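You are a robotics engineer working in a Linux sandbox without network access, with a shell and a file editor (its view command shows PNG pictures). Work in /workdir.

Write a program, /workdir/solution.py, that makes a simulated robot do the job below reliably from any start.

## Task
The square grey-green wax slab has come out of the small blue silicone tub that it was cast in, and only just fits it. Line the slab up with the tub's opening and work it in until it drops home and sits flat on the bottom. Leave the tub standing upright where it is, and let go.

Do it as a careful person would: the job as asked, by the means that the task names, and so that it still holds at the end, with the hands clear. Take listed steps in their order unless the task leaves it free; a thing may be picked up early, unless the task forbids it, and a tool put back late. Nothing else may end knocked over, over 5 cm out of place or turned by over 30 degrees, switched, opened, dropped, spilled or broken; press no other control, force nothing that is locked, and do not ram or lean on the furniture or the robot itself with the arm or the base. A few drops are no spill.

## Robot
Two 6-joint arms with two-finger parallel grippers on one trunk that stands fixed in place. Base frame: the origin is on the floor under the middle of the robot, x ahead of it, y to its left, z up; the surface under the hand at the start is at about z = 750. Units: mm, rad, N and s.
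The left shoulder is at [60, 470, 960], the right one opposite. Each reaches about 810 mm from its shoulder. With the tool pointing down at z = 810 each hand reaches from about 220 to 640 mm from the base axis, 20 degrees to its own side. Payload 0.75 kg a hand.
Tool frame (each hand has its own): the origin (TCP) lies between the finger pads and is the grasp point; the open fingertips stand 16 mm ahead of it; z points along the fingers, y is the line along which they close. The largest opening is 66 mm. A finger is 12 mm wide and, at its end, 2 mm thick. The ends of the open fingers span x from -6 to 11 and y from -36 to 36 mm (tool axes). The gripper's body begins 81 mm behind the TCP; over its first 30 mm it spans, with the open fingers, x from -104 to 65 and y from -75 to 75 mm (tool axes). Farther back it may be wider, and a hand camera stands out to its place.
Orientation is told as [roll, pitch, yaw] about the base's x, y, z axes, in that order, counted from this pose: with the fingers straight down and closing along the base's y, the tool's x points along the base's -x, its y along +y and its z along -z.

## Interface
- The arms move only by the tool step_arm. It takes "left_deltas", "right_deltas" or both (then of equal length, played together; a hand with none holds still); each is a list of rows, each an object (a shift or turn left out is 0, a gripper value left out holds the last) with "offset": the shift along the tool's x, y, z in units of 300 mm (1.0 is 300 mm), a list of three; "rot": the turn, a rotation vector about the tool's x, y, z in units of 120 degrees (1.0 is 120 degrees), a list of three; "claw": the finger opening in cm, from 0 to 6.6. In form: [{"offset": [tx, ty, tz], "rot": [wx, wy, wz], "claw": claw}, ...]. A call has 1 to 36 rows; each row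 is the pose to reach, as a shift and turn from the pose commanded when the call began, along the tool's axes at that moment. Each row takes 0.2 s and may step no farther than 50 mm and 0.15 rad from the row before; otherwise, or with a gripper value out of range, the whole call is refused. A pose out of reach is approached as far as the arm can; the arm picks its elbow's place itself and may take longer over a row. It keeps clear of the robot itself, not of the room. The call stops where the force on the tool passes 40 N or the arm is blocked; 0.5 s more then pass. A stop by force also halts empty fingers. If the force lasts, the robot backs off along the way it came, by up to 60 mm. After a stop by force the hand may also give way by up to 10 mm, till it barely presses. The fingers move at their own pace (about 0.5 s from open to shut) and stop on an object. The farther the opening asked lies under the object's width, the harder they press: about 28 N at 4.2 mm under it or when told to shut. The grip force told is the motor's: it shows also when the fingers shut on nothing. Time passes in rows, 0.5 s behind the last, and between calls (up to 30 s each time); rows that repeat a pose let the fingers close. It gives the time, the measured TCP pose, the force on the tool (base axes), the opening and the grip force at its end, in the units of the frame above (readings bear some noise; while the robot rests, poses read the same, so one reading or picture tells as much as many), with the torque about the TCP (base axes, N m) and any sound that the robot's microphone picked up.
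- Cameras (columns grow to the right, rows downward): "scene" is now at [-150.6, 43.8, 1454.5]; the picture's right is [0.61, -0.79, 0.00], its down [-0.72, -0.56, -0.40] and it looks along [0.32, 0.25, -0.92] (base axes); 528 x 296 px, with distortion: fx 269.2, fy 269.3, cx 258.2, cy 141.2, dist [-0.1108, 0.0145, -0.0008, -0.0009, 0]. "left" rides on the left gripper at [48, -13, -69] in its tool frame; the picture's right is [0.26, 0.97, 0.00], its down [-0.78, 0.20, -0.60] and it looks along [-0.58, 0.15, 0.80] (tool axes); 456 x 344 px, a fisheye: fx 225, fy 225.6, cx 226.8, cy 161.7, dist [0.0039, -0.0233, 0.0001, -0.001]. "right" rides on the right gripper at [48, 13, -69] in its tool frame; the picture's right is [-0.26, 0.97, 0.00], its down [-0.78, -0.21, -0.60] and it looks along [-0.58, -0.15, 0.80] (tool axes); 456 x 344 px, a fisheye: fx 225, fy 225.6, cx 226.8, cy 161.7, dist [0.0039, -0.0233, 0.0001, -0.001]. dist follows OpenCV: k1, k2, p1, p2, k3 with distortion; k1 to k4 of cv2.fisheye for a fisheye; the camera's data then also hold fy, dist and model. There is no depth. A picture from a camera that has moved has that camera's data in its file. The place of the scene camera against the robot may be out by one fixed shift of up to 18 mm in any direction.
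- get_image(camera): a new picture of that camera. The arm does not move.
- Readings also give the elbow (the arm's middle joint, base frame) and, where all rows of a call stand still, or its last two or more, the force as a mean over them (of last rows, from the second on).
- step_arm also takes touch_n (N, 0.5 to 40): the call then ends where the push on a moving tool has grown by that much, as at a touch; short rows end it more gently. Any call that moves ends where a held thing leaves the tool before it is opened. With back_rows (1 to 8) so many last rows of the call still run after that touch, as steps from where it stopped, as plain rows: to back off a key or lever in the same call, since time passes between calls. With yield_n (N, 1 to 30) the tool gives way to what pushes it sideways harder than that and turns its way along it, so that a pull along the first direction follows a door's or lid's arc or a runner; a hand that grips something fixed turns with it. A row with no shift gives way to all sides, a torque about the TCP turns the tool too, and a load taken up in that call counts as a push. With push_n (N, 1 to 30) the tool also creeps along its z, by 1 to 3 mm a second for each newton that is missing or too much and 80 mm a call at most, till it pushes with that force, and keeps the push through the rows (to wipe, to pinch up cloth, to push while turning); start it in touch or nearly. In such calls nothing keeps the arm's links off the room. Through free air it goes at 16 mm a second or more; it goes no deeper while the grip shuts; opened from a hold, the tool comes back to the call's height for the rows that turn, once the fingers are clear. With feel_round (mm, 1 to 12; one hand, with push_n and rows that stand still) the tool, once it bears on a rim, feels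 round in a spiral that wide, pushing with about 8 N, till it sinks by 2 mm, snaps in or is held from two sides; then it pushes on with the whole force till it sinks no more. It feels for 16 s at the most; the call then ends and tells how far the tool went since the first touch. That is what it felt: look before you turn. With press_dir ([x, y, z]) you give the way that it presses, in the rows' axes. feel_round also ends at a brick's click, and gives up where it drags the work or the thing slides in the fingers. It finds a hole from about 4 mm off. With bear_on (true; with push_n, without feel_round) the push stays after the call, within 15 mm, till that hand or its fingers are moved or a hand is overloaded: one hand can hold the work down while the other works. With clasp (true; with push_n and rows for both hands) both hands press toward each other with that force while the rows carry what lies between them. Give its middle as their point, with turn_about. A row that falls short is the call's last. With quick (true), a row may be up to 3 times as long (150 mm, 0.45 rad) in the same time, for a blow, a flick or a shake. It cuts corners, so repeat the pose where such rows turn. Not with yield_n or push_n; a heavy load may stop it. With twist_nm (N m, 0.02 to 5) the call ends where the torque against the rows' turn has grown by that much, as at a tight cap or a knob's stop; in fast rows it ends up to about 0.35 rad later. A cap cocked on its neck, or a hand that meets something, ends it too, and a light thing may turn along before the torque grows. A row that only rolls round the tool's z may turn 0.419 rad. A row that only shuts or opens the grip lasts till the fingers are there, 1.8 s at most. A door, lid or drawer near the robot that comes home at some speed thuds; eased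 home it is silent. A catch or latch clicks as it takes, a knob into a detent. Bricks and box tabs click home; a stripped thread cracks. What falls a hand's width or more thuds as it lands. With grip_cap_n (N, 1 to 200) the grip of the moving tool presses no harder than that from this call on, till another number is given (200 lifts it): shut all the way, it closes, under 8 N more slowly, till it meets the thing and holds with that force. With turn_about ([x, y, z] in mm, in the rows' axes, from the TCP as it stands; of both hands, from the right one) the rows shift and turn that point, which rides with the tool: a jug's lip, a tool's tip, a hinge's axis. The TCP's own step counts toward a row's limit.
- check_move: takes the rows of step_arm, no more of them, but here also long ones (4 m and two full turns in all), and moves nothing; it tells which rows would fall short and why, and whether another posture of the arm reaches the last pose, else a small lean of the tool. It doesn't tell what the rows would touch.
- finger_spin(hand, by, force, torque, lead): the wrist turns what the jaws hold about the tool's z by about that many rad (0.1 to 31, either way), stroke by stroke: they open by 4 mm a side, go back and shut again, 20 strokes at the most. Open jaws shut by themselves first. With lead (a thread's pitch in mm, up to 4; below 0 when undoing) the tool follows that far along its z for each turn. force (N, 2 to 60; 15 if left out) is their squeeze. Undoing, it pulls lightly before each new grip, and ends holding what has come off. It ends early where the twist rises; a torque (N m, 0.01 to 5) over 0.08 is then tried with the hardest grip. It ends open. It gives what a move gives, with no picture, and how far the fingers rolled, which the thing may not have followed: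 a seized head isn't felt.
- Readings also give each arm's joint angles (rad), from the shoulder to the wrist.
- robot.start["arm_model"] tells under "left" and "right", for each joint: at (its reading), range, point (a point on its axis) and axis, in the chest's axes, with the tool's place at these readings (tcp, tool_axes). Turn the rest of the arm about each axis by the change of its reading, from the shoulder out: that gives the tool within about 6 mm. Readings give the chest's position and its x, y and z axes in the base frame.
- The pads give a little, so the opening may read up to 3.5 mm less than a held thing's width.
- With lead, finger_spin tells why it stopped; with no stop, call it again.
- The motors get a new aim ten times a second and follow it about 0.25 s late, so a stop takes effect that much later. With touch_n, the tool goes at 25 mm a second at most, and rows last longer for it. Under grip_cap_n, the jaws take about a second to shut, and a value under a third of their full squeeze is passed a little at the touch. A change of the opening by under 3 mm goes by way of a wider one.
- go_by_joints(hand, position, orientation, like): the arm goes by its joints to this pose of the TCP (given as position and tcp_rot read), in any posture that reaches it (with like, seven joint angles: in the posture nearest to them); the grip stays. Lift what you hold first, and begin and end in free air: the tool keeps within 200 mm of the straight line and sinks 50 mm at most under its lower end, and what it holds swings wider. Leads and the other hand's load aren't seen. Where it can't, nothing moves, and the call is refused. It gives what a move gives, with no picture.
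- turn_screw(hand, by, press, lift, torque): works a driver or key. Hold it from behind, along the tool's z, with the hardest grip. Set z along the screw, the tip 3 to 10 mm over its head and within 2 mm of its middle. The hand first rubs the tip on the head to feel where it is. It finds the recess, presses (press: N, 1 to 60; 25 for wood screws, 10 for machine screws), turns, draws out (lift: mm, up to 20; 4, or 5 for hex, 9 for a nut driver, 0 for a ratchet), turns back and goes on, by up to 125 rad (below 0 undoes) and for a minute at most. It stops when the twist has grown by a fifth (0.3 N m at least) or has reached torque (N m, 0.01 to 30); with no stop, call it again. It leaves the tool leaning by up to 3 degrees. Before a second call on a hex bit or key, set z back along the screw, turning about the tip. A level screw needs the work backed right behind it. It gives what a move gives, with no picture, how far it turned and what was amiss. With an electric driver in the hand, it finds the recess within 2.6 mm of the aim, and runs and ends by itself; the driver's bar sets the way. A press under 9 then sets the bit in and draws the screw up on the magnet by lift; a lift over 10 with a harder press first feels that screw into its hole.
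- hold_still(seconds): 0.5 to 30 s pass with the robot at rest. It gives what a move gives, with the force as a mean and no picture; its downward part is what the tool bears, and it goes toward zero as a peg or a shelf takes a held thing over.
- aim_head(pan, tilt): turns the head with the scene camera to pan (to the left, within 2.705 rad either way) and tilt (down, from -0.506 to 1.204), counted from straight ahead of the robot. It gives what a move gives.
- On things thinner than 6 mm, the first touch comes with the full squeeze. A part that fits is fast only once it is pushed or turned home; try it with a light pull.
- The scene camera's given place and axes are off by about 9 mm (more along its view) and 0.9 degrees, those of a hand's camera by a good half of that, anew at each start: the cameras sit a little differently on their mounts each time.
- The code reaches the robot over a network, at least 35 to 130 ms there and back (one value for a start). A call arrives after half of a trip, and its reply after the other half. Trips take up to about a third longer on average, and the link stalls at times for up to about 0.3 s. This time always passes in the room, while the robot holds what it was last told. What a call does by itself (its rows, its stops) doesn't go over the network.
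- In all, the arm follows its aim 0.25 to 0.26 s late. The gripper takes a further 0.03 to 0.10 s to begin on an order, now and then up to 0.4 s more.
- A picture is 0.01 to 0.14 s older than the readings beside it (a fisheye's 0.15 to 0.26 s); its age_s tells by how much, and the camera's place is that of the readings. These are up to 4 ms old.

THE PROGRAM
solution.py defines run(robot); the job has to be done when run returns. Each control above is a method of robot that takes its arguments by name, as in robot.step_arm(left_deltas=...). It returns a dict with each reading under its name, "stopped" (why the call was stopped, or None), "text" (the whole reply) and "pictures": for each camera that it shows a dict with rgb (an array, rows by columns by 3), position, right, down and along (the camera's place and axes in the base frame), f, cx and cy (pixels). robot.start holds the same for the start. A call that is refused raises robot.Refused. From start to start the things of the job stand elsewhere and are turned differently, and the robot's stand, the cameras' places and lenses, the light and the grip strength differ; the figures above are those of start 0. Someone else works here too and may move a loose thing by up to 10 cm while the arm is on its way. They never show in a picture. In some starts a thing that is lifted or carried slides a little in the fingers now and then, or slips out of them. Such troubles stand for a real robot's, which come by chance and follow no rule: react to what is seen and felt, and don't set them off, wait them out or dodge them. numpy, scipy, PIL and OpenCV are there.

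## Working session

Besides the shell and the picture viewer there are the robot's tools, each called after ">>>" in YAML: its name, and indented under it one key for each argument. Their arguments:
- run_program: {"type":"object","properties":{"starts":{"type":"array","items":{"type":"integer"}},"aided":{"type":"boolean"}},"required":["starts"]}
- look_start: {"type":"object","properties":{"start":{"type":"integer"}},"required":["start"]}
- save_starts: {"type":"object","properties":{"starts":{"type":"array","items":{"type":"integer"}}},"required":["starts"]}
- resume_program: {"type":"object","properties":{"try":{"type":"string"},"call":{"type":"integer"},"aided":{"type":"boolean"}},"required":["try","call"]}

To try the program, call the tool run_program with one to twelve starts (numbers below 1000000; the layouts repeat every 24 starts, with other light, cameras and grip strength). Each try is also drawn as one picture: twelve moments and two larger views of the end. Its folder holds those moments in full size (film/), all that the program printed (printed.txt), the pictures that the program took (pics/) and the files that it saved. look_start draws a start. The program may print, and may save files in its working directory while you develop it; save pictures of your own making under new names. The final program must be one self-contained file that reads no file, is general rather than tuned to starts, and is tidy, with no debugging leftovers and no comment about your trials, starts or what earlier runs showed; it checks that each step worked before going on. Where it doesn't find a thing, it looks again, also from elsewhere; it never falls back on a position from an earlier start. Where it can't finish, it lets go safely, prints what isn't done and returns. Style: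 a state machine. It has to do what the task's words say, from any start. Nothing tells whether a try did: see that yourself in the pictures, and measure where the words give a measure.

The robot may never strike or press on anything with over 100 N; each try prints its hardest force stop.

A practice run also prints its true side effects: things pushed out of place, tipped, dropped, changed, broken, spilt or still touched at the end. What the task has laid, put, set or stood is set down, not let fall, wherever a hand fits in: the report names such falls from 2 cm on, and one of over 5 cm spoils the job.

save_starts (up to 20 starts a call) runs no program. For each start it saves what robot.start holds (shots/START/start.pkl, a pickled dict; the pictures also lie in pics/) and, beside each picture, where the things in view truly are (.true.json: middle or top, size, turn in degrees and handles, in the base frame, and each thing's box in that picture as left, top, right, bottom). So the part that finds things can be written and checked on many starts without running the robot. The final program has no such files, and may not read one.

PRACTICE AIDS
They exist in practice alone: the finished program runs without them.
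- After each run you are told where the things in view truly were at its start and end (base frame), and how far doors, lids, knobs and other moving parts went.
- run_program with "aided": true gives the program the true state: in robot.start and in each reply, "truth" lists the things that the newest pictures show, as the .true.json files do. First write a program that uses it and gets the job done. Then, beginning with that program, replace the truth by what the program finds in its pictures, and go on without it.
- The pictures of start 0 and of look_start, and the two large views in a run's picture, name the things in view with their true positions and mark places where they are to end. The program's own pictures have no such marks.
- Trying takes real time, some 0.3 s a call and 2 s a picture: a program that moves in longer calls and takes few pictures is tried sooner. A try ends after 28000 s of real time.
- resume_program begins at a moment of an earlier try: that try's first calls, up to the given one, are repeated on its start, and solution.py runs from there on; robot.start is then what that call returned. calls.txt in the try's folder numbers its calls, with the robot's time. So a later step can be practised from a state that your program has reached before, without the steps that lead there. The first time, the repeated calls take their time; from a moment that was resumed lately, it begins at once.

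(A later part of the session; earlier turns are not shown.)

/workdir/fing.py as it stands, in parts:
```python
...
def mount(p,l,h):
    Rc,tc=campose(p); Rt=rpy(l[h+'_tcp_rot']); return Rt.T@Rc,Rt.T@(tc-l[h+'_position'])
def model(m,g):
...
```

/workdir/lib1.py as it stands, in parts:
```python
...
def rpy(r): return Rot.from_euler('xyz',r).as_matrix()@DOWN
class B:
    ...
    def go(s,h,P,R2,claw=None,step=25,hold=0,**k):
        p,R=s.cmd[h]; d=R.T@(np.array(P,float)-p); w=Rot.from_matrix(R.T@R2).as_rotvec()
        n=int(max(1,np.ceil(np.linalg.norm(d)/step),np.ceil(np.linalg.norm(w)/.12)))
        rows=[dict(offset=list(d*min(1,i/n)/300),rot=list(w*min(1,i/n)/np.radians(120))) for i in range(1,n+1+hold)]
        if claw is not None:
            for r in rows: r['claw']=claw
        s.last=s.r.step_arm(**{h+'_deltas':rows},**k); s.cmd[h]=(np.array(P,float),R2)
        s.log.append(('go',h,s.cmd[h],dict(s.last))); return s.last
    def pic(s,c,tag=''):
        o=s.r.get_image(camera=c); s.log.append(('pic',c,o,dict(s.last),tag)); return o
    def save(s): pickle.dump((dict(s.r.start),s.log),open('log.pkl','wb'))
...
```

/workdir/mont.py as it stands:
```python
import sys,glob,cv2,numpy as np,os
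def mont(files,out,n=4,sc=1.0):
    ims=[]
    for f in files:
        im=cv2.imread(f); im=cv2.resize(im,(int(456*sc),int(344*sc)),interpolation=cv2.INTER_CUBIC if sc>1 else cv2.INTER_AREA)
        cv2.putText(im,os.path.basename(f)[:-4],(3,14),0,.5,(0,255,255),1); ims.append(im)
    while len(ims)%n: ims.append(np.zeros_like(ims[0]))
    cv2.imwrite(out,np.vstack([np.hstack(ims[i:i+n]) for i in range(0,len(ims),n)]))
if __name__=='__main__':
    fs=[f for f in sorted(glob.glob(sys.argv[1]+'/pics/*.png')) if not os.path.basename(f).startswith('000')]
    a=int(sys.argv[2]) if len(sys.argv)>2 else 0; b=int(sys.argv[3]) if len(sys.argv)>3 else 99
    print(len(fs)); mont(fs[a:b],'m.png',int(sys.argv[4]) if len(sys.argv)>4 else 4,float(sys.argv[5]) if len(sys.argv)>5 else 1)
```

View /workdir/z.png

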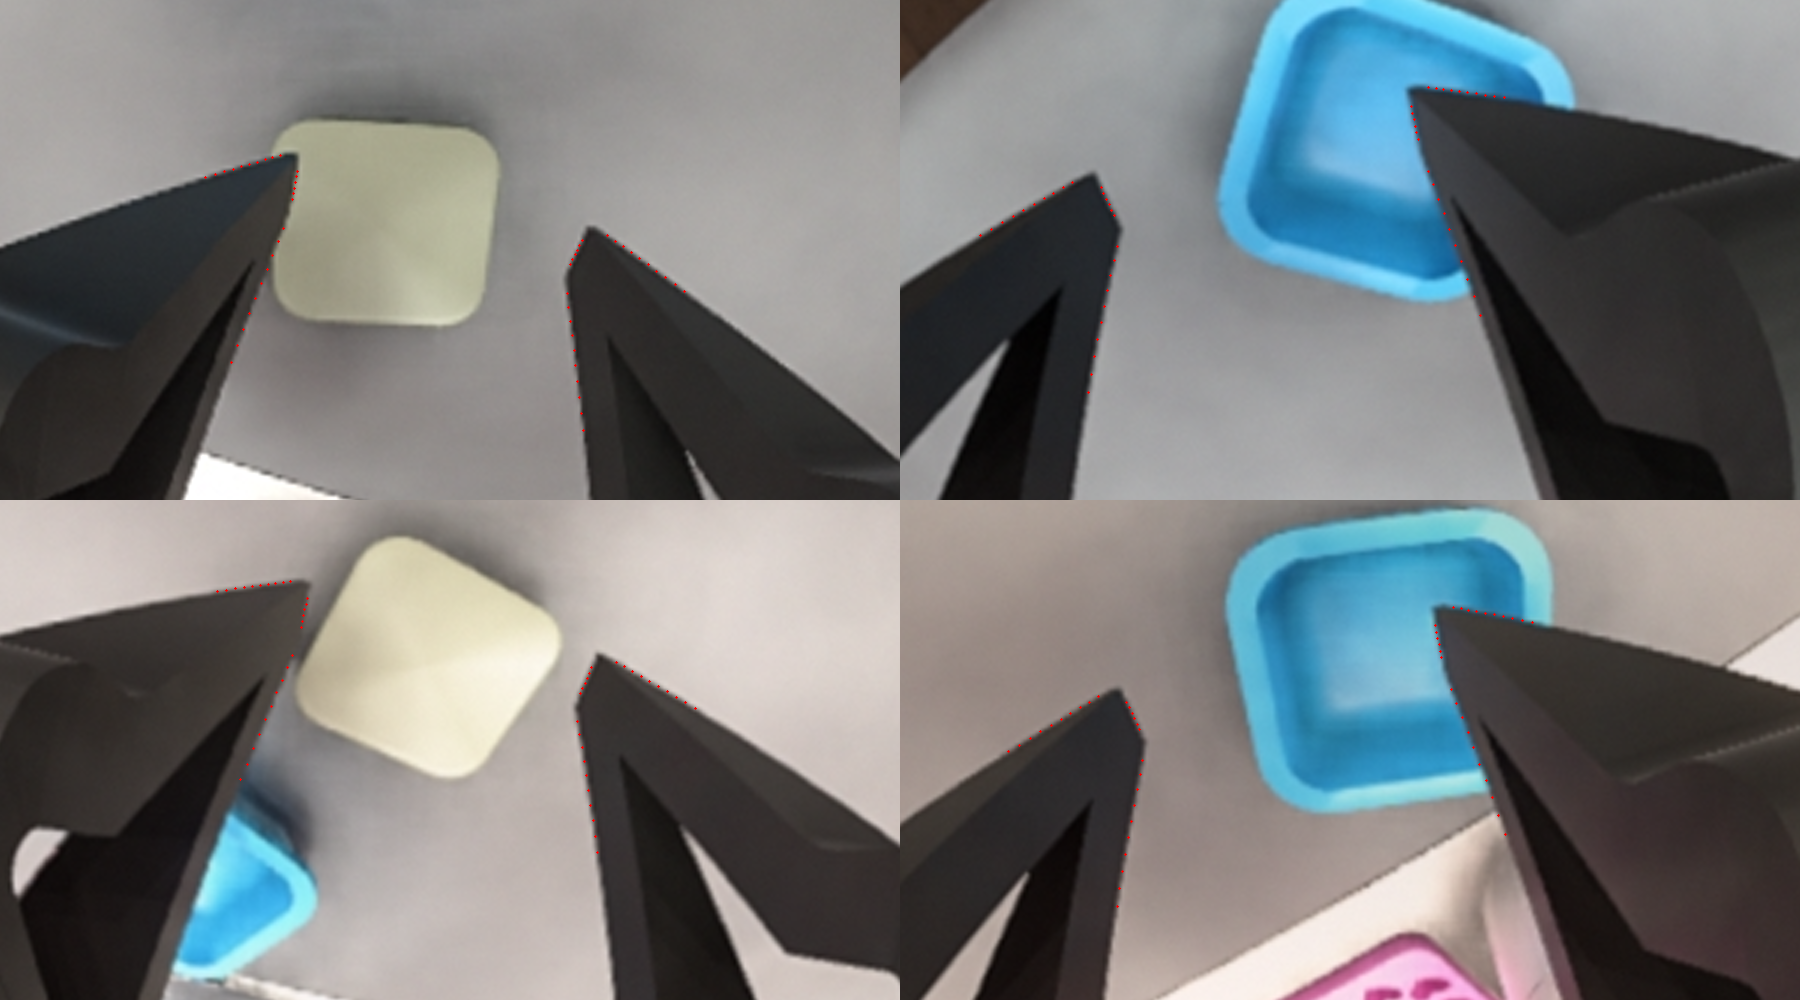

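```bash
mkdir -p /workdir/src; cd /workdir; cat > src/a_vision.py <<'E'
"""Puts the square wax slab back into its silicone tub.

The scene camera only says roughly where the things are. Everything fine is
measured by the working hand's own camera against its own fingertips, because
the arm's readings are off by millimetres and degrees. Units: mm and rad.
"""
from dataclasses import dataclass

import cv2
import numpy as np
from scipy.ndimage import gaussian_filter1d, map_coordinates
from scipy.optimize import least_squares
from scipy.spatial.transform import Rotation

TABLE_Z = 750.0
UP = np.array([0.0, 0.0, 1.0])
QUARTER = np.pi / 2
FULL_GAP = 66.0
TIP_AHEAD = 16.0


@dataclass(frozen=True)
class Shape:
    """A thing's top face: rounded squares (half width, corner radius), outermost first."""
    name: str
    height: float
    rings: tuple


SLAB = Shape("slab", 19.0, ((27.9, 11.5),))
TUB = Shape("tub", 28.0, ((37.15, 18.6), (30.25, 12.5)))
TUB_FLOOR = 4.0


# ---------------------------------------------------------------- geometry

def turn(vector):
    return Rotation.from_rotvec(vector).as_matrix()


def turn_vector(matrix):
    return Rotation.from_matrix(matrix).as_rotvec()


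def turn_upright(normal):
    """The least turn that makes this normal vertical."""
    axis = np.cross(normal, UP)
    sine = np.linalg.norm(axis)
    return turn(axis / max(sine, 1e-12) * np.arctan2(sine, normal[2]))


def wrap_quarter(angle):
    return (angle + QUARTER / 2) % QUARTER - QUARTER / 2


@dataclass(frozen=True)
class Pose:
    rot: np.ndarray
    pos: np.ndarray

    @staticmethod
    def level(pos, yaw=0.0):
        return Pose(turn(yaw * UP), np.array(pos, float))

    def __matmul__(self, other):
        return Pose(self.rot @ other.rot, self.pos + self.rot @ other.pos)

    def inverse(self):
        return Pose(self.rot.T, -self.rot.T @ self.pos)

    def apply(self, points):
        return points @ self.rot.T + self.pos

    def shifted(self, shift):
        return Pose(self.rot, self.pos + shift)

    def raised(self, height):
        return self.shifted(height * UP)

    @property
    def yaw(self):
        flat = turn_upright(self.rot[:, 2]) @ self.rot
        return np.arctan2(flat[1, 0], flat[0, 0])

    @property
    def lean(self):
        return np.arccos(np.clip(self.rot[2, 2], -1, 1))


def flat_distance(a, b):
    return np.linalg.norm(a.pos[:2] - b.pos[:2])


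def ring_distance(xy, half, radius):
    """Signed distance of points from a rounded square."""
    q = np.abs(xy) - (half - radius)
    return np.linalg.norm(np.maximum(q, 0), axis=-1) + np.minimum(q.max(-1), 0) - radius


def ring_points(half, radius, per_side=14, per_corner=7):
    """Points along a rounded square, with their outward normals."""
    along = ((np.arange(per_side) + 0.5) / per_side * 2 - 1) * (half - radius)
    arc = (np.arange(per_corner) + 0.5) / per_corner * QUARTER
    normals = np.r_[np.tile([1.0, 0, 0], (per_side, 1)), np.c_[np.cos(arc), np.sin(arc), 0 * arc]]
    centres = np.c_[np.full(len(normals), half - radius),
                    np.r_[along, np.full(per_corner, half - radius)], np.zeros(len(normals))]
    quarters = [turn(k * QUARTER * UP).T for k in range(4)]
    return (np.concatenate([(centres + radius * normals) @ q for q in quarters]),
            np.concatenate([normals @ q for q in quarters]))


# ---------------------------------------------------------------- pictures

class View:
    """A picture with its lens and the camera's pose."""
    STEP = 0.25
    FISHEYE_RADIUS = 238

    def __init__(self, picture, pose=None):
        self.rgb = picture["rgb"].astype(np.float32)
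        self.focal = np.array([picture["f"], picture.get("fy", picture["f"])])
        self.centre = np.array([picture["cx"], picture["cy"]])
        self.dist = np.array(picture.get("dist", np.zeros(5)), float)
        self.fisheye = picture.get("model") == "fisheye"
        axes = np.c_[picture["right"], picture["down"], picture["along"]]
        self.pose = pose or Pose(turn(turn_vector(axes)), np.array(picture["position"], float))

    def project(self, points):
        local = (points - self.pose.pos) @ self.pose.rot
        radius = np.hypot(local[..., 0], local[..., 1]) + 1e-9
        angle = np.minimum(np.arctan2(radius, local[..., 2]), 1.3 if self.fisheye else 1.0)
        if self.fisheye:
            bent = angle * np.polyval(np.r_[self.dist[::-1], 1], angle ** 2)
        else:
            bent = np.tan(angle) * np.polyval([*self.dist[[4, 1, 0]], 1], np.tan(angle) ** 2)
        return local[..., :2] * (bent / radius)[..., None] * self.focal + self.centre

    def rays(self, pixels):
        """Sight lines through pixels of a fisheye picture."""
        flat = ((pixels - self.centre) / self.focal).reshape(-1, 1, 2)
        flat = cv2.fisheye.undistortPoints(flat, np.eye(3), self.dist).reshape(-1, 2)
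        return np.c_[flat, np.ones(len(flat))] @ self.pose.rot.T

    def shows(self, pixels):
        inside = ((pixels > 2) & (pixels < np.array(self.rgb.shape[1::-1]) - 3)).all(-1)
        if self.fisheye:
            inside &= np.linalg.norm(pixels - self.centre, axis=-1) < self.FISHEYE_RADIUS
        return inside

    def colours(self, pixels):
        where = [pixels[..., 1], pixels[..., 0]]
        return np.stack([map_coordinates(self.rgb[..., c], where, order=1, mode="nearest")
                         for c in range(3)], -1)

    def edges(self, points, tangents, outward, reach, rate):
        """Searches across a model outline for the best-rated colour step.

        rate(step, inside, outside) rates each place. Gives the pixels found,
        the outline's normals in the picture, and which finds count.
        """
        pixels = self.project(points)
        along = self.project(points + 0.2 * tangents) - pixels
        along /= np.linalg.norm(along, axis=1, keepdims=True) + 1e-12
        across = along[:, ::-1] * [1, -1]
        across *= np.sign(((self.project(points + outward) - pixels) * across).sum(1))[:, None]
        margin = int(3 / self.STEP)
        offsets = np.arange(-reach - 3, reach + 3.01, self.STEP)
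        line = pixels[:, None] + offsets[:, None] * across[:, None]
        profile = np.mean([self.colours(line + k * along[:, None]) for k in (-1, 0, 1)], 0)
        step = -gaussian_filter1d(profile, 3, axis=1, order=1)[:, margin:-margin] / self.STEP
        rating = rate(step, profile[:, :-2 * margin], profile[:, 2 * margin:])
        rows = np.arange(len(points))
        best = rating.argmax(1)
        middle = np.clip(best, 1, rating.shape[1] - 2)
        before, peak, after = (rating[rows, middle + k] for k in (-1, 0, 1))
        fine = np.clip(0.5 * (before - after) / (before - 2 * peak + after - 1e-9), -1, 1)
        found = pixels + (offsets[margin + middle] + fine * self.STEP)[:, None] * across
        good = (best == middle) & (peak > 2) & (np.minimum(before, after) > 0) & self.shows(found)
        return found, across, good


class Palette:
    """Tells the things' colours by their tint against the table's grey."""

    def __init__(self, colours):
        top, low = colours.max(-1), colours.min(-1)
        plain = colours[(low > 0.72 * top) & (low > 95) & (top < 250)]
        self.grey = np.median(plain, 0) if len(plain) > 50 else np.full(3, 170.0)

    def tints(self, colours):
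        """Green over blue, green over red, and brightness, all as logarithms."""
        log = np.log((colours + 1) / (self.grey + 1))
        return log[..., 1] - log[..., 2], log[..., 1] - log[..., 0], log.max(-1)

    def dark(self, colours):
        return self.tints(colours)[2] < -0.62

    def likeness(self, shape, colours):
        over_blue, over_red, light = self.tints(colours)
        if shape is TUB:
            return np.clip((over_red - over_blue - 0.12) / 0.1, 0, 1) * (over_red > 0.08) \
                * (over_blue < 0.1) * (light > -0.62)
        glare = (colours[..., 1] > 250) & (colours[..., 0] > 235)
        yellow = np.where(glare, 2 * (colours[..., 1] - colours[..., 2]) / 255, over_blue)
        return np.clip((yellow - 0.035) / 0.045, 0, 1) * (yellow < 0.3) \
            * (over_red > -0.06) * (over_red < 0.16) * (light > -0.4)


class Map:
    """A picture redrawn from above, on a level plane."""
    CELL = 2.0

    def __init__(self, view, middle, reach):
        steps = np.arange(-reach, reach + 1, self.CELL)
        x, y = np.meshgrid(steps, steps, indexing="ij")
        self.points = np.stack([x, y, 0 * x], -1) + middle
        pixels = view.project(self.points)
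        self.colours = view.colours(pixels)
        self.shown = view.shows(pixels)
        self.palette = Palette(self.colours[self.shown])

    def match(self, shape, hidden=None):
        """The best place for the shape's outline, and how well it matches (up to 1)."""
        known = self.shown & ~self.palette.dark(self.colours)
        if hidden is not None:
            known &= self.palette.likeness(hidden, self.colours) < 0.5
        votes = ((2 * self.palette.likeness(shape, self.colours) - 1) * known).astype(np.float32)
        half, radius = shape.rings[0]
        steps = self.CELL * np.arange(-32, 33)
        cells = np.stack(np.meshgrid(steps, steps, indexing="ij"), -1)
        best = (-1.0, None, 1.0)
        for scale in (0.86, 0.93, 1.0, 1.08, 1.16):
            for yaw in np.arange(0, QUARTER, QUARTER / 12):
                gap = ring_distance(cells @ turn(yaw * UP)[:2, :2] / scale, half, radius)
                inside, around = (gap < 0) & (gap > -14), (gap > 0) & (gap < 8)
                pattern = (inside / inside.sum() - around / around.sum()).astype(np.float32) / 2
                score = cv2.filter2D(votes, -1, pattern, borderType=cv2.BORDER_CONSTANT)
                cell = np.unravel_index(score.argmax(), score.shape)
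                if score[cell] > best[0]:
                    best = (float(score[cell]), Pose.level(self.points[cell], yaw), scale)
        return best


@dataclass(frozen=True)
class Fit:
    pose: Pose
    share: float


def edge_rater(palette, shape, inner):
    """How a colour step counts as the shape's outer edge, or as the tub's inner one."""
    def rate(step, inside, outside):
        if shape is SLAB:
            plain_outside = 1 - palette.likeness(SLAB, outside) * (outside[..., 1] > 0.8 * inside[..., 1])
            strength = 0.4 * np.linalg.norm(step, axis=-1) + np.maximum(step[..., 1] - step[..., 2], 0)
            return strength * (palette.likeness(SLAB, inside) > 0.3) * (0.3 + 0.7 * plain_outside)
        clear = ~palette.dark(inside) & ~palette.dark(outside)
        if inner:
            both_blue = np.minimum(palette.likeness(TUB, inside), palette.likeness(TUB, outside)) > 0.5
            return -step[..., :2].mean(-1) * both_blue * clear
        strength = step[..., 2] - step[..., 0] + 0.3 * np.abs(step[..., 1])
        return strength * (palette.likeness(TUB, inside) > 0.5) * clear \
            * (palette.likeness(SLAB, outside) < 0.5)
    return rate


def fit_shape(view, palette, shape, guess, lean_doubt, height_doubt):
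    """Fits the top face's outlines in all six freedoms; the doubts weigh the guess."""
    def moved(x):
        return Pose(guess.rot @ turn(x[:3]), guess.pos + guess.rot @ x[3:])

    def misfit(x, sights):
        eye = moved(x).inverse()
        origin = eye.apply(view.pose.pos)
        gaps = []
        for ring, rays in sights:
            rays = rays @ eye.rot.T
            gaps.append(ring_distance(origin[:2] - rays[:, :2] * origin[2] / rays[:, 2:], *ring))
        return np.concatenate(gaps)

    def cost(x, sights, tolerance):
        gaps = misfit(x, sights)
        robust = np.sign(gaps) * tolerance * np.sqrt(np.log1p((gaps / tolerance) ** 2))
        return np.r_[robust / 0.45, x / [lean_doubt, lean_doubt, 0.3, 10, 10, height_doubt]]

    x = np.zeros(6)
    total = 0
    for reach, tolerance in ((8, 1.5), (5, 0.8), (3, 0.4), (2, 0.3)):
        pose, sights, total = moved(x), [], 0
        for inner, ring in enumerate(shape.rings):
            points, normals = ring_points(*ring)
            found, _, good = view.edges(pose.apply(points), np.cross(UP, normals) @ pose.rot.T,
                                        0.2 * normals @ pose.rot.T, reach, edge_rater(palette, shape, inner))
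            total += len(points)
            if good.any():
                sights.append((ring, view.rays(found[good])))
        if not sights:
            return Fit(guess, 0.0)
        x = least_squares(cost, x, args=(sights, tolerance), x_scale=[0.02] * 3 + [1] * 3).x
    return Fit(moved(x), (np.abs(misfit(x, sights)) < 0.45).sum() / total)


def finger_outline():
    """Points, tangents and outward directions along the open fingers' ends, in the tool frame."""
    inner = FULL_GAP / 2
    lines = (([4.9, inner, TIP_AHEAD], [-1, 0, 0], [0, -0.7, 0.7], np.linspace(2.5, 7.3, 6)),
             ([-4.9, inner, TIP_AHEAD], [-0.347, 0.094, -1], [-0.7, -0.7, 0], np.linspace(3, 25, 10)),
             ([4.9, inner + 1.9, TIP_AHEAD], [0.204, 0.419, -1], [0.7, 0.7, 0], np.linspace(2, 18, 10)))
    rows = np.array([[np.add(start, np.multiply(t, way)), way, out]
                     for start, way, out, steps in lines for t in steps])
    rows = np.concatenate([rows, rows * [1, -1, 1]])
    return rows[:, 0], rows[:, 1], rows[:, 2]


def find_mount(picture, stated):
    """The camera's true pose in the tool frame, from the open fingers; None if they aren't clear."""
    points, tangents, outward = finger_outline()
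    view = View(picture, stated)
    light = cv2.GaussianBlur(np.log(np.clip(view.rgb.max(-1), 50, 140)), (0, 0), 1.5)
    steps = np.arange(-22, 23, 2.0)
    shifts = np.stack(np.meshgrid(steps, steps, steps), -1).reshape(-1, 1, 3)

    def brightness(side):
        pixels = view.project(points + 1.5 * side * outward - shifts)
        return map_coordinates(light, [pixels[..., 1], pixels[..., 0]], order=0, mode="nearest")

    x = np.r_[shifts[(brightness(1) - brightness(-1)).sum(1).argmax(), 0], np.zeros(3)]

    def mounted(x):
        return Pose(turn(x[3:]) @ stated.rot, stated.pos + x[:3])

    def misfit(x, found, across, good):
        view.pose = mounted(x)
        return np.r_[((view.project(points) - found) * across).sum(1)[good], x[3:] * 60]

    for reach in (7, 4, 2):
        view.pose = mounted(x)
        edges = view.edges(points, tangents, 0.2 * outward, reach,
                           lambda step, inside, outside: -step.mean(-1) - 3)
        result = least_squares(misfit, x, args=edges, loss="cauchy", f_scale=reach / 5)
        x = result.x
    return mounted(x) if (np.abs(result.fun[:-3]) < 0.8).sum() > 0.7 * len(points) else None
E
cat > t_vis.py <<'E'
import pickle,json,sys,time
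exec(open('src/a_vision.py').read())
np.set_printoptions(linewidth=200,suppress=True,precision=1)
DOWN=np.diag([-1.,1,-1])
for s in range(24):
    d=pickle.load(open(f'shots/{s}/start.pkl','rb')); T={}
    for c in d['pictures']:
        for t in json.load(open(f'shots/{s}/pics/000_{c}.true.json'))['things']: T.setdefault(t['name'],t)
    o=[]
    for sh,n in((SLAB,'grey-green wax slab'),(TUB,'blue silicone tub')):
        v=View(d['pictures']['scene']); t0=time.time(); m=Map(v,np.array([400,0,750+sh.height]),400); sc,p,k=m.match(sh); dt=time.time()-t0
        m.shown&=np.linalg.norm(m.points-p.pos,axis=-1)>50; sc2,p2,_=m.match(sh)
        o.append(f"{sh.name} {sc:.2f} k{k} {(p.pos-T[n]['centre'])[:2]} yaw{np.degrees(wrap_quarter(p.yaw-np.radians(T[n]['yaw']))):.0f} | 2nd {sc2:.2f} {p2.pos[:2]}")
    for h in('left','right'):
        tool=Pose(Rotation.from_euler('xyz',d[h+'_tcp_rot']).as_matrix()@DOWN,np.array(d[h+'_position'])); st=tool.inverse()@View(d['pictures'][h]).pose
        mt=find_mount(d['pictures'][h],st); o.append(str(None if mt is None else mt.pos-st.pos))
    print(s,*o,'mould',T.get('seven-cup succulent mould',{}).get('centre',[0])[0],round(dt,2))
E
python3 t_vis.py
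```

```text
0 slab 0.86 k1.08 [4. 1.] yaw5 | 2nd 0.39 [478. 178.] tub 0.85 k1.16 [5. 4.] yaw-5 | 2nd 0.33 [364.  22.] [-5.8  0.2 -2.2] [-3.8  6.7  5.6] mould 511.0 0.6
1 slab 0.82 k1.08 [12. -3.] yaw2 | 2nd 0.50 [560. 378.] tub 0.85 k1.16 [13. -6.] yaw-2 | 2nd 0.32 [ 380. -138.] [-4.8  2.5  3.7] [-1.2  1.1  6.1] mould 561.0 0.6
2 slab 0.84 k1.16 [-2.  9.] yaw-1 | 2nd 0.38 [556. 376.] tub 0.90 k1.16 [-3.  4.] yaw3 | 2nd 0.34 [290.  58.] [-0.4  4.5 -2.3] [-2.5 -2.   1.7] mould 511.0 0.71
3 slab 0.83 k1.08 [24.  4.] yaw-1 | 2nd 0.37 [514.  76.] tub 0.88 k1.16 [16. -2.] yaw-3 | 2nd 0.34 [ 324. -106.] [-2.7 -2.3  3.8] [-4.2  4.7 -3.5] mould 511.0 0.67
4 slab 0.88 k1.08 [-7.  4.] yaw-2 | 2nd 0.44 [476. 138.] tub 0.79 k1.08 [-7.  4.] yaw4 | 2nd 0.34 [228.  14.] [-4.1 -1.5 -0.7] [ 1.4  0.6 -1.3] mould 511.0 0.69
5 slab 0.85 k1.16 [23. 18.] yaw-0 | 2nd 0.29 [ 650. -334.] tub 0.79 k1.16 [18. 11.] yaw-3 | 2nd 0.34 [256.  50.] [ 1.   4.2 -9.3] [ 1.6  0.6 -7.7] mould 511.0 0.61
6 slab 0.83 k1.16 [28.  4.] yaw-2 | 2nd 0.35 [694. 338.] tub 0.80 k1.16 [24. -2.] yaw1 | 2nd 0.30 [368. -70.] [ 1.5  0.3 -7.2] [-6.7  2.2  2.7] mould 511.0 0.65
7 slab 0.84 k1.08 [46.  1.] yaw-2 | 2nd 0.44 [646.  78.] tub 0.83 k1.16 [44. -6.] yaw-1 | 2nd 0.31 [ 384. -166.] [-5.7  4.9  0.8] [-1.6 -0.9  3.6] mould 611.0 0.61
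8 slab 0.85 k1.08 [ 0. -1.] yaw0 | 2nd 0.36 [524. 172.] tub 0.89 k1.16 [-5. -3.] yaw0 | 2nd 0.34 [364. -90.] [-10.8   0.3  -5.1] [-2.6  3.5 -4.1] mould 561.0 0.58
9 slab 0.85 k1.08 [ 4. -6.] yaw2 | 2nd 0.39 [534. 126.] tub 0.89 k1.16 [ 5. -5.] yaw1 | 2nd 0.35 [314. -68.] [-1.6  2.  -8.1] [-1.7 -0.7 -2.7] mould 561.0 0.74
10 slab 0.83 k1.08 [ 22. -10.] yaw3 | 2nd 0.38 [572. 118.] tub 0.87 k1.16 [ 26. -14.] yaw1 | 2nd 0.31 [ 470. -206.] [ 0.3 -0.7 -0.2] [-5.5 -3.4  6.4] mould 561.0 0.54
11 slab 0.84 k1.08 [13.  2.] yaw1 | 2nd 0.36 [590.  82.] tub 0.83 k1.16 [17.  0.] yaw3 | 2nd 0.31 [ 446. -118.] [ 3.6 -7.2 -5.8] [-3.1 -6.   4.7] mould 611.0 0.6
12 slab 0.89 k1.08 [9. 7.] yaw-0 | 2nd 0.36 [768.  56.] tub 0.90 k1.16 [5. 6.] yaw2 | 2nd 0.34 [260. -76.] [-5.1  3.4 -2.8] [-6.4  1.5  6.1] mould 511.0 0.53
13 slab 0.84 k1.08 [19. -2.] yaw2 | 2nd 0.36 [550. 176.] tub 0.84 k1.16 [19. -5.] yaw-1 | 2nd 0.31 [442. -54.] [-6.7 -1.2 -8.8] [-8.8  5.5  4. ] mould 561.0 0.52
14 slab 0.86 k1.08 [9. 0.] yaw0 | 2nd 0.43 [ 750. -386.] tub 0.89 k1.16 [6. 3.] yaw-3 | 2nd 0.34 [ 344. -124.] [-4.4  4.8 -1.6] [-6.1  2.6  7.5] mould 561.0 0.53
15 slab 0.84 k1.08 [18. 14.] yaw-2 | 2nd 0.38 [610. 188.] tub 0.85 k1.16 [16. 13.] yaw-3 | 2nd 0.34 [374.  68.] [-2.  -2.3 -5.7] [-5.6 -2.   1.5] mould 611.0 0.54
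16 slab 0.85 k1.08 [  4. -10.] yaw2 | 2nd 0.53 [ 568. -346.] tub 0.91 k1.16 [  1. -10.] yaw2 | 2nd 0.34 [286.  12.] [ 1.5 -2.7 -3.2] [-11.6   8.8   4.3] mould 561.0 0.7
17 slab 0.78 k1.08 [8. 8.] yaw6 | 2nd 0.30 [592.  72.] tub 0.82 k1.16 [5. 6.] yaw3 | 2nd 0.28 [ 492. -160.] [ 0.7 -3.2  2.8] [-7.8  1.1 10.7] mould 611.0 0.55
18 slab 0.88 k1.16 [ 26. -12.] yaw-1 | 2nd 0.34 [ 772. -354.] tub 0.79 k1.16 [ 29. -17.] yaw-5 | 2nd 0.30 [446. -92.] [-5.7  2.8  7.5] [ 0.3 -3.  -2.5] mould 611.0 0.54
19 slab 0.83 k1.08 [-6. -5.] yaw1 | 2nd 0.58 [594. 370.] tub 0.82 k1.16 [-1. -1.] yaw0 | 2nd 0.32 [414. -82.] [-1.8 -4.7  2.7] [-7.7  3.2  1.2] mould 611.0 0.56
20 slab 0.83 k1.16 [29. -5.] yaw4 | 2nd 0.38 [670. 374.] tub 0.84 k1.16 [ 22. -14.] yaw-1 | 2nd 0.32 [ 408. -172.] [-4.5 -0.1 -4.4] [-6.2 -0.7  1.1] mould 611.0 0.53
21 slab 0.81 k1.08 [ 6. -2.] yaw0 | 2nd 0.43 [ 726. -352.] tub 0.89 k1.16 [ 2. -3.] yaw-2 | 2nd 0.33 [416.  30.] [-4.1  1.1 -6.8] [-5.5 -0.6  6.4] mould 561.0 0.52
22 slab 0.82 k1.16 [21. 11.] yaw-2 | 2nd 0.33 [568.  84.] tub 0.80 k1.16 [19.  4.] yaw-6 | 2nd 0.31 [ 436. -132.] [-3.8  1.6  0.1] [ 2.9 -1.8 -4.5] mould 561.0 0.54
23 slab 0.82 k1.16 [34. 11.] yaw-2 | 2nd 0.34 [614. 132.] tub 0.77 k1.16 [24. -3.] yaw-2 | 2nd 0.30 [ 434. -142.] [-5.9 -8.1  0.1] [-8.1 -3.7 -3.3] mould 611.0 0.53
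```

```bash
cd /workdir; cat lib1.py > solution.py; cat >> solution.py <<'E'
def run(robot):
    b=B(robot)
    b.go('right',[300,-330,950],rpy([0,0,0]))
    h='left'
    b.go(h,[330,200,950],rpy([0,0,0]),hold=2)
    p,R=b.cmd[h]
    for z in (780,800,830,860,890):
        for x in (260,240,220,200,180,160,140):
            d=R.T@(np.array([330,200,z])-p); d2=R.T@(np.array([x,200,z])-p)
            o=robot.check_move(left_deltas=[dict(offset=list(d/300)),dict(offset=list(d2/300))])
            print(z,x,o['text'][:200].replace('\n',' '))
    for x,z in((260,950),(230,980),(300,900)):
        b.go(h,[x,200,z],rpy([0,.5,0]),hold=2); b.pic(h)
    b.go(h,[330,250,900],rpy([0,0,0]),hold=2)
    b.go(h,[330,250,800],rpy([0,0,0]),hold=2); print(b.last['left_position'],b.last['left_ft_force'])
    for z in(780,770,760,750,740,730):
        b.go(h,[330,250,z],rpy([0,0,0]),hold=2,claw=0); print(z,b.last['left_position'],b.last['left_ft_force'],b.last['stopped'])
    b.go(h,[330,250,830],rpy([0,0,0]),hold=2); print(b.last['left_position'],b.last['left_ft_force'])
    b.go(h,[330,250,800],rpy([0,0,0]),hold=2); print(b.last['left_position'],b.last['left_ft_force'])
    b.go(h,[330,250,720],rpy([0,0,0]),touch_n=8); print(b.last['text'])
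    b.go(h,[330,250,780],rpy([0,0,0]),hold=2); print(b.last['left_position'],b.last['left_tcp_rot'])
    b.go(h,[330,250,750],rpy([0,0,0]),hold=2); print(b.last['left_position'],b.last['left_tcp_rot'])
    o=robot.go_by_joints(hand=h,position=[330,250,850],orientation=[0,0,0]); print(o['text']); b.cmd[h]=(np.array([330,250,850.]),rpy([0,0,0]))
    b.go(h,[330,250,800],rpy([0,0,0]),hold=2); print(b.last['left_position'],b.last['left_tcp_rot'])
    b.go(h,[330,250,900],rpy([0,0,0]),hold=2)
    o=robot.aim_head(pan=0,tilt=1.0); print(o['text'][:200],list(o.get('pictures',{}))); b.pic('scene')
    b.save()
E
```

```text
(no output)
```

>>> run_program:
  starts: [12]

```text
start 12: the program ran to its end; ended at 37 s after 61 calls; force stops 1, the hardest at 53 N; side effects: none; picture: runs/005_start12/film.png
truly, at the start (base frame, mm): grey-green wax slab middle [241.0, 39.0, 759.0], turned 158.0 degrees; blue tub top [255.0, -82.0, 754.0], turned -47.0 degrees; kitchen scale tare button middle [489.0, 120.0, 769.0], slid to -0.0 (shut 0.0, open 2.0); seven-cup succulent mould middle [511.0, -13.0, 836.0], turned -80.0 degrees; blue silicone tub middle [255.0, -82.0, 764.0], turned -47.0 degrees; tool case lid middle [573.0, -25.0, 815.0], turned to -0.0 degrees (shut 0.0, open 100.0); kitchen scale middle [575.0, 175.0, 759.0], turned -90.0 degrees; round candle glass middle [510.0, 310.0, 773.0], turned -90.0 degrees; white tool case middle [573.0, -25.0, 778.0], turned -90.0 degrees; pink heart mould middle [534.0, -191.0, 756.0], turned -87.0 degrees; tabbed wick middle [550.0, 365.0, 785.0], turned -90.0 degrees; lime wax heart middle [626.0, -283.0, 810.0], turned 159.0 degrees; round candle glass middle [600.0, 315.0, 773.0], turned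 -90.0 degrees; lime wax heart middle [634.0, -280.0, 798.0], turned 136.0 degrees; lime wax heart middle [646.0, -280.0, 808.0], turned 27.0 degrees; flat daisy mould middle [523.0, -411.0, 755.0], turned -77.0 degrees
truly, at the end (base frame, mm): grey-green wax slab middle [241.0, 39.0, 759.0], turned 158.0 degrees; blue tub top [255.0, -82.0, 754.0], turned -47.0 degrees; round candle glass middle [510.0, 310.0, 773.0], turned -90.0 degrees; kitchen scale tare button middle [489.0, 120.0, 769.0], slid to -0.0 (shut 0.0, open 2.0); tabbed wick middle [550.0, 365.0, 785.0], turned -90.0 degrees; kitchen scale middle [575.0, 175.0, 759.0], turned -90.0 degrees; brown mailer box middle [502.0, 450.0, 763.0], turned -88.0 degrees; tabbed wick middle [582.0, 377.0, 785.0], turned -90.0 degrees; round candle glass middle [600.0, 315.0, 773.0], turned -90.0 degrees; flat daisy mould middle [523.0, -411.0, 755.0], turned -77.0 degrees; small flower mould middle [484.0, -483.0, 756.0], turned -65.0 degrees; blue silicone tub middle [255.0, -82.0, 764.0], turned -47.0 degrees; seven-cup succulent mould middle [511.0, -13.0, 836.0], turned -80.0 degrees; cactus mould middle [488.0, -538.0, 769.0], turned -90.0 degrees; tabbed wick middle [614.0, 389.0, 785.0], turned -90.0 degrees; pink heart mould middle [534.0, -191.0, 756.0], turned -87.0 degrees
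truly, parts that move: kitchen scale tare button slides from 0 (shut) to 2 (open) mm: -0 at the start, -0 to -0 on the way, -0 at the end; tool case lid turns from 0 (shut) to 100 (open) degrees: -0 at the start, -0 to -0 on the way, -0 at the end; heat dial turns from 0 (shut) to 252 (open) degrees: 0 at the start, 0 to 0 on the way, 0 at the end
 5.9] None
750 [333.0, 246.7, 766.0] [-7.7, 6.0, 38.4] None
740 [332.7, 248.4, 766.5] [-1.5, 1.8, 2.4] stopped in row 1 (left hand): the force on the tool passed its limit at 53 N (the readings are from after the stop); the commanded pose is now the measured one
730 [333.8, 247.6, 766.5] [-6.0, 6.9, 28.3] None
[327.5, 251.1, 847.7] [0.0, -0.5, -10.0]
[333.6, 246.1, 832.3] [1.8, -1.2, 5.7]
clock: 28.7
left_position: [335.4, 244.2, 766.5]
left_tcp_rot: [-0.018, -0.025, 0.0]
left_ft_force: [0.2, -0.5, 2.1]
left_ft_torque: [-0.24, -0.14, 0.03]
left_finger_gap: 0.0
left_gripper_force: 0.1
left_joint angles: [0.688, 0.415, 0.0, 2.107, -0.003, 0.59, 0.689]
left_elbow: [194.6, 356.8, 1210.2]
right_position: [300.3, -330.6, 948.8]
right_tcp_rot: [-0.003, 0.011, -0.002]
right_ft_force: [-0.9, -1.9, -1.6]
right_ft_torque: [0.1, -0.09, -0.04]
right_finger_gap: 65.9
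right_gripper_force: 0.0
right_joint angles: [0.524, -0.183, 0.0, 2.155, 0.003, 1.18, 0.525]
right_elbow: [63.6, -465.6, 1263.0]
left joints allow a turn about the tool's z of: [3.665, -2.269]
chest position: [-0.1, 0.1, 960.0]
chest axes: [[1.0, 0.0, 0.0001], [0.0, 1.0, 0.0], [-0.0001, 0.0, 1.0]]
head pan, tilt: [-0.454, 1.201]
stops so far: 1, the hardest at 53 N
stopped in row 4 (left hand): the force on the tool changed by as much as was asked; the commanded pose now lies on the row's line, as far along as the tool got
[329.9, 249.3, 817.3] [-0.002, -0.007, 0.0]
[337.3, 243.1, 802.0] [-0.026, -0.035, 0.002]
clock: 32.7
left_position: [324.1, 254.2, 835.1]
left_tcp_rot: [0.024, 0.031, 0.0]
left_ft_force: [-1.0, -0.6, -8.9]
left_ft_torque: [-0.18, -0.18, 0.0]
left_finger_gap: 0.0
left_gripper_force: 0.0
left_joint angles: [0.686, 0.236, 0.0, 2.077, 0.0, 0.869, 0.682]
left_elbow: [156.5, 390.6, 1236.6]
right_position: [300.3, -330.5, 948.9]
right_tcp_rot: [-0.003, 0.011, -0.002]
right_ft_force: [-2.0, -1.2, -1.4]
right_ft_torque: [0.12, -0.05, 0.0]
right_finger_gap: 65.9
right_gripper_force: 0.0
right_joint angles: [0.525, -0.183, 0.0, 2.155, 0.003, 1.18, 0.525]
right_elbow: [63.6, -465.6, 1263.0]
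chest position: [0.0, 0.1, 960.0]
chest axes: [[1.0, 0.0, 0.0], [0.0, 1.0, 0.0], [0.0, 0.0, 1.0]]
head pan, tilt: [-0.454, 1.201]
stops so far: 1, the hardest at 53 N
[329.8, 249.3, 799.1] [0.001, 0.002, -0.002]
clock: 37.2
left_position: [325.8, 252.8, 885.2]
left_tcp_rot: [0.024, 0.03, 0.0]
left_ft_force: [0.8, -1.9, -8.4]
left_ft_torque: [-0.15, -0.19, 0.0]
left_finger_gap: 0.0
left_gripper_force: 0.1
left []
```

```bash
cd /workdir; head -45 runs/005_start12/printed.txt | cut -c1-260; python3 mont.py runs/005_start12
```

```text
780 260 every row is in reach
780 240 every row is in reach
780 220 every row is in reach
780 200 every row is in reach
780 180 left hand would fall short: row 2 (row 2: the arm would meet the robot's body; short by 23.0 mm and 0.0 rad; no clear posture reaches the last pose from here)
780 160 left hand would fall short: row 2 (row 2: the arm would meet the robot's body; short by 45.0 mm and 0.0 rad; no clear posture reaches the last pose from here)
780 140 left hand would fall short: row 2 (row 2: the arm would meet the robot's body; short by 63.0 mm and 0.0 rad; no clear posture reaches the last pose from here)
800 260 every row is in reach
800 240 every row is in reach
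800 220 every row is in reach
800 200 every row is in reach
800 180 left hand would fall short: row 2 (row 2: the arm would meet the robot's body; short by 15.0 mm and 0.0 rad; no clear posture reaches the last pose from here)
800 160 left hand would fall short: row 2 (row 2: the arm would meet the robot's body; short by 34.0 mm and 0.0 rad; no clear posture reaches the last pose from here)
800 140 left hand would fall short: row 2 (row 2: the arm would meet the robot's body; short by 55.0 mm and 0.0 rad; no clear posture reaches the last pose from here)
830 260 every row is in reach
830 240 every row is in reach
830 220 every row is in reach
830 200 every row is in reach
830 180 left hand would fall short: row 2 (row 2: the arm would meet the robot's body; short by 9.0 mm and 0.0 rad; no clear posture reaches the last pose from here)
830 160 left hand would fall short: row 2 (row 2: the arm would meet the robot's body; short by 27.0 mm and 0.0 rad; no clear posture reaches the last pose from here)
830 140 left hand would fall short: row 2 (row 2: the arm would meet the robot's body; short by 48.0 mm and 0.0 rad; no clear posture reaches the last pose from here)
860 260 every row is in reach
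860 240 every row is in reach
860 220 every row is in reach
860 200 every row is in reach
860 180 every row is in reach
860 160 every row is in reach
860 140 every row is in reach
890 260 every row is in reach
890 240 every row is in reach
890 220 every row is in reach
890 200 every row is in reach
890 180 every row is in reach
890 160 every row is in reach
890 140 every row is in reach
[333.0, 246.6, 807.5] [2.5, -1.7, 5.2]
780 [332.3, 246.8, 787.4] [1.9, -1.0, 6.0] None
770 [333.0, 246.6, 776.6] [1.6, -1.4, 4.9] None
760 [332.8, 246.8, 767.0] [3.1, -1.7, 5.9] None
750 [333.0, 246.7, 766.0] [-7.7, 6.0, 38.4] None
740 [332.7, 248.4, 766.5] [-1.5, 1.8, 2.4] stopped in row 1 (left hand): the force on the tool passed its limit at 53 N (the readings are from after the stop); the commanded pose is now the measured one
730 [333.8, 247.6, 766.5] [-6.0, 6.9, 28.3] None
[327.5, 251.1, 847.7] [0.0, -0.5, -10.0]
[333.6, 246.1, 832.3] [1.8, -1.2, 5.7]
clock: 28.7
4
```

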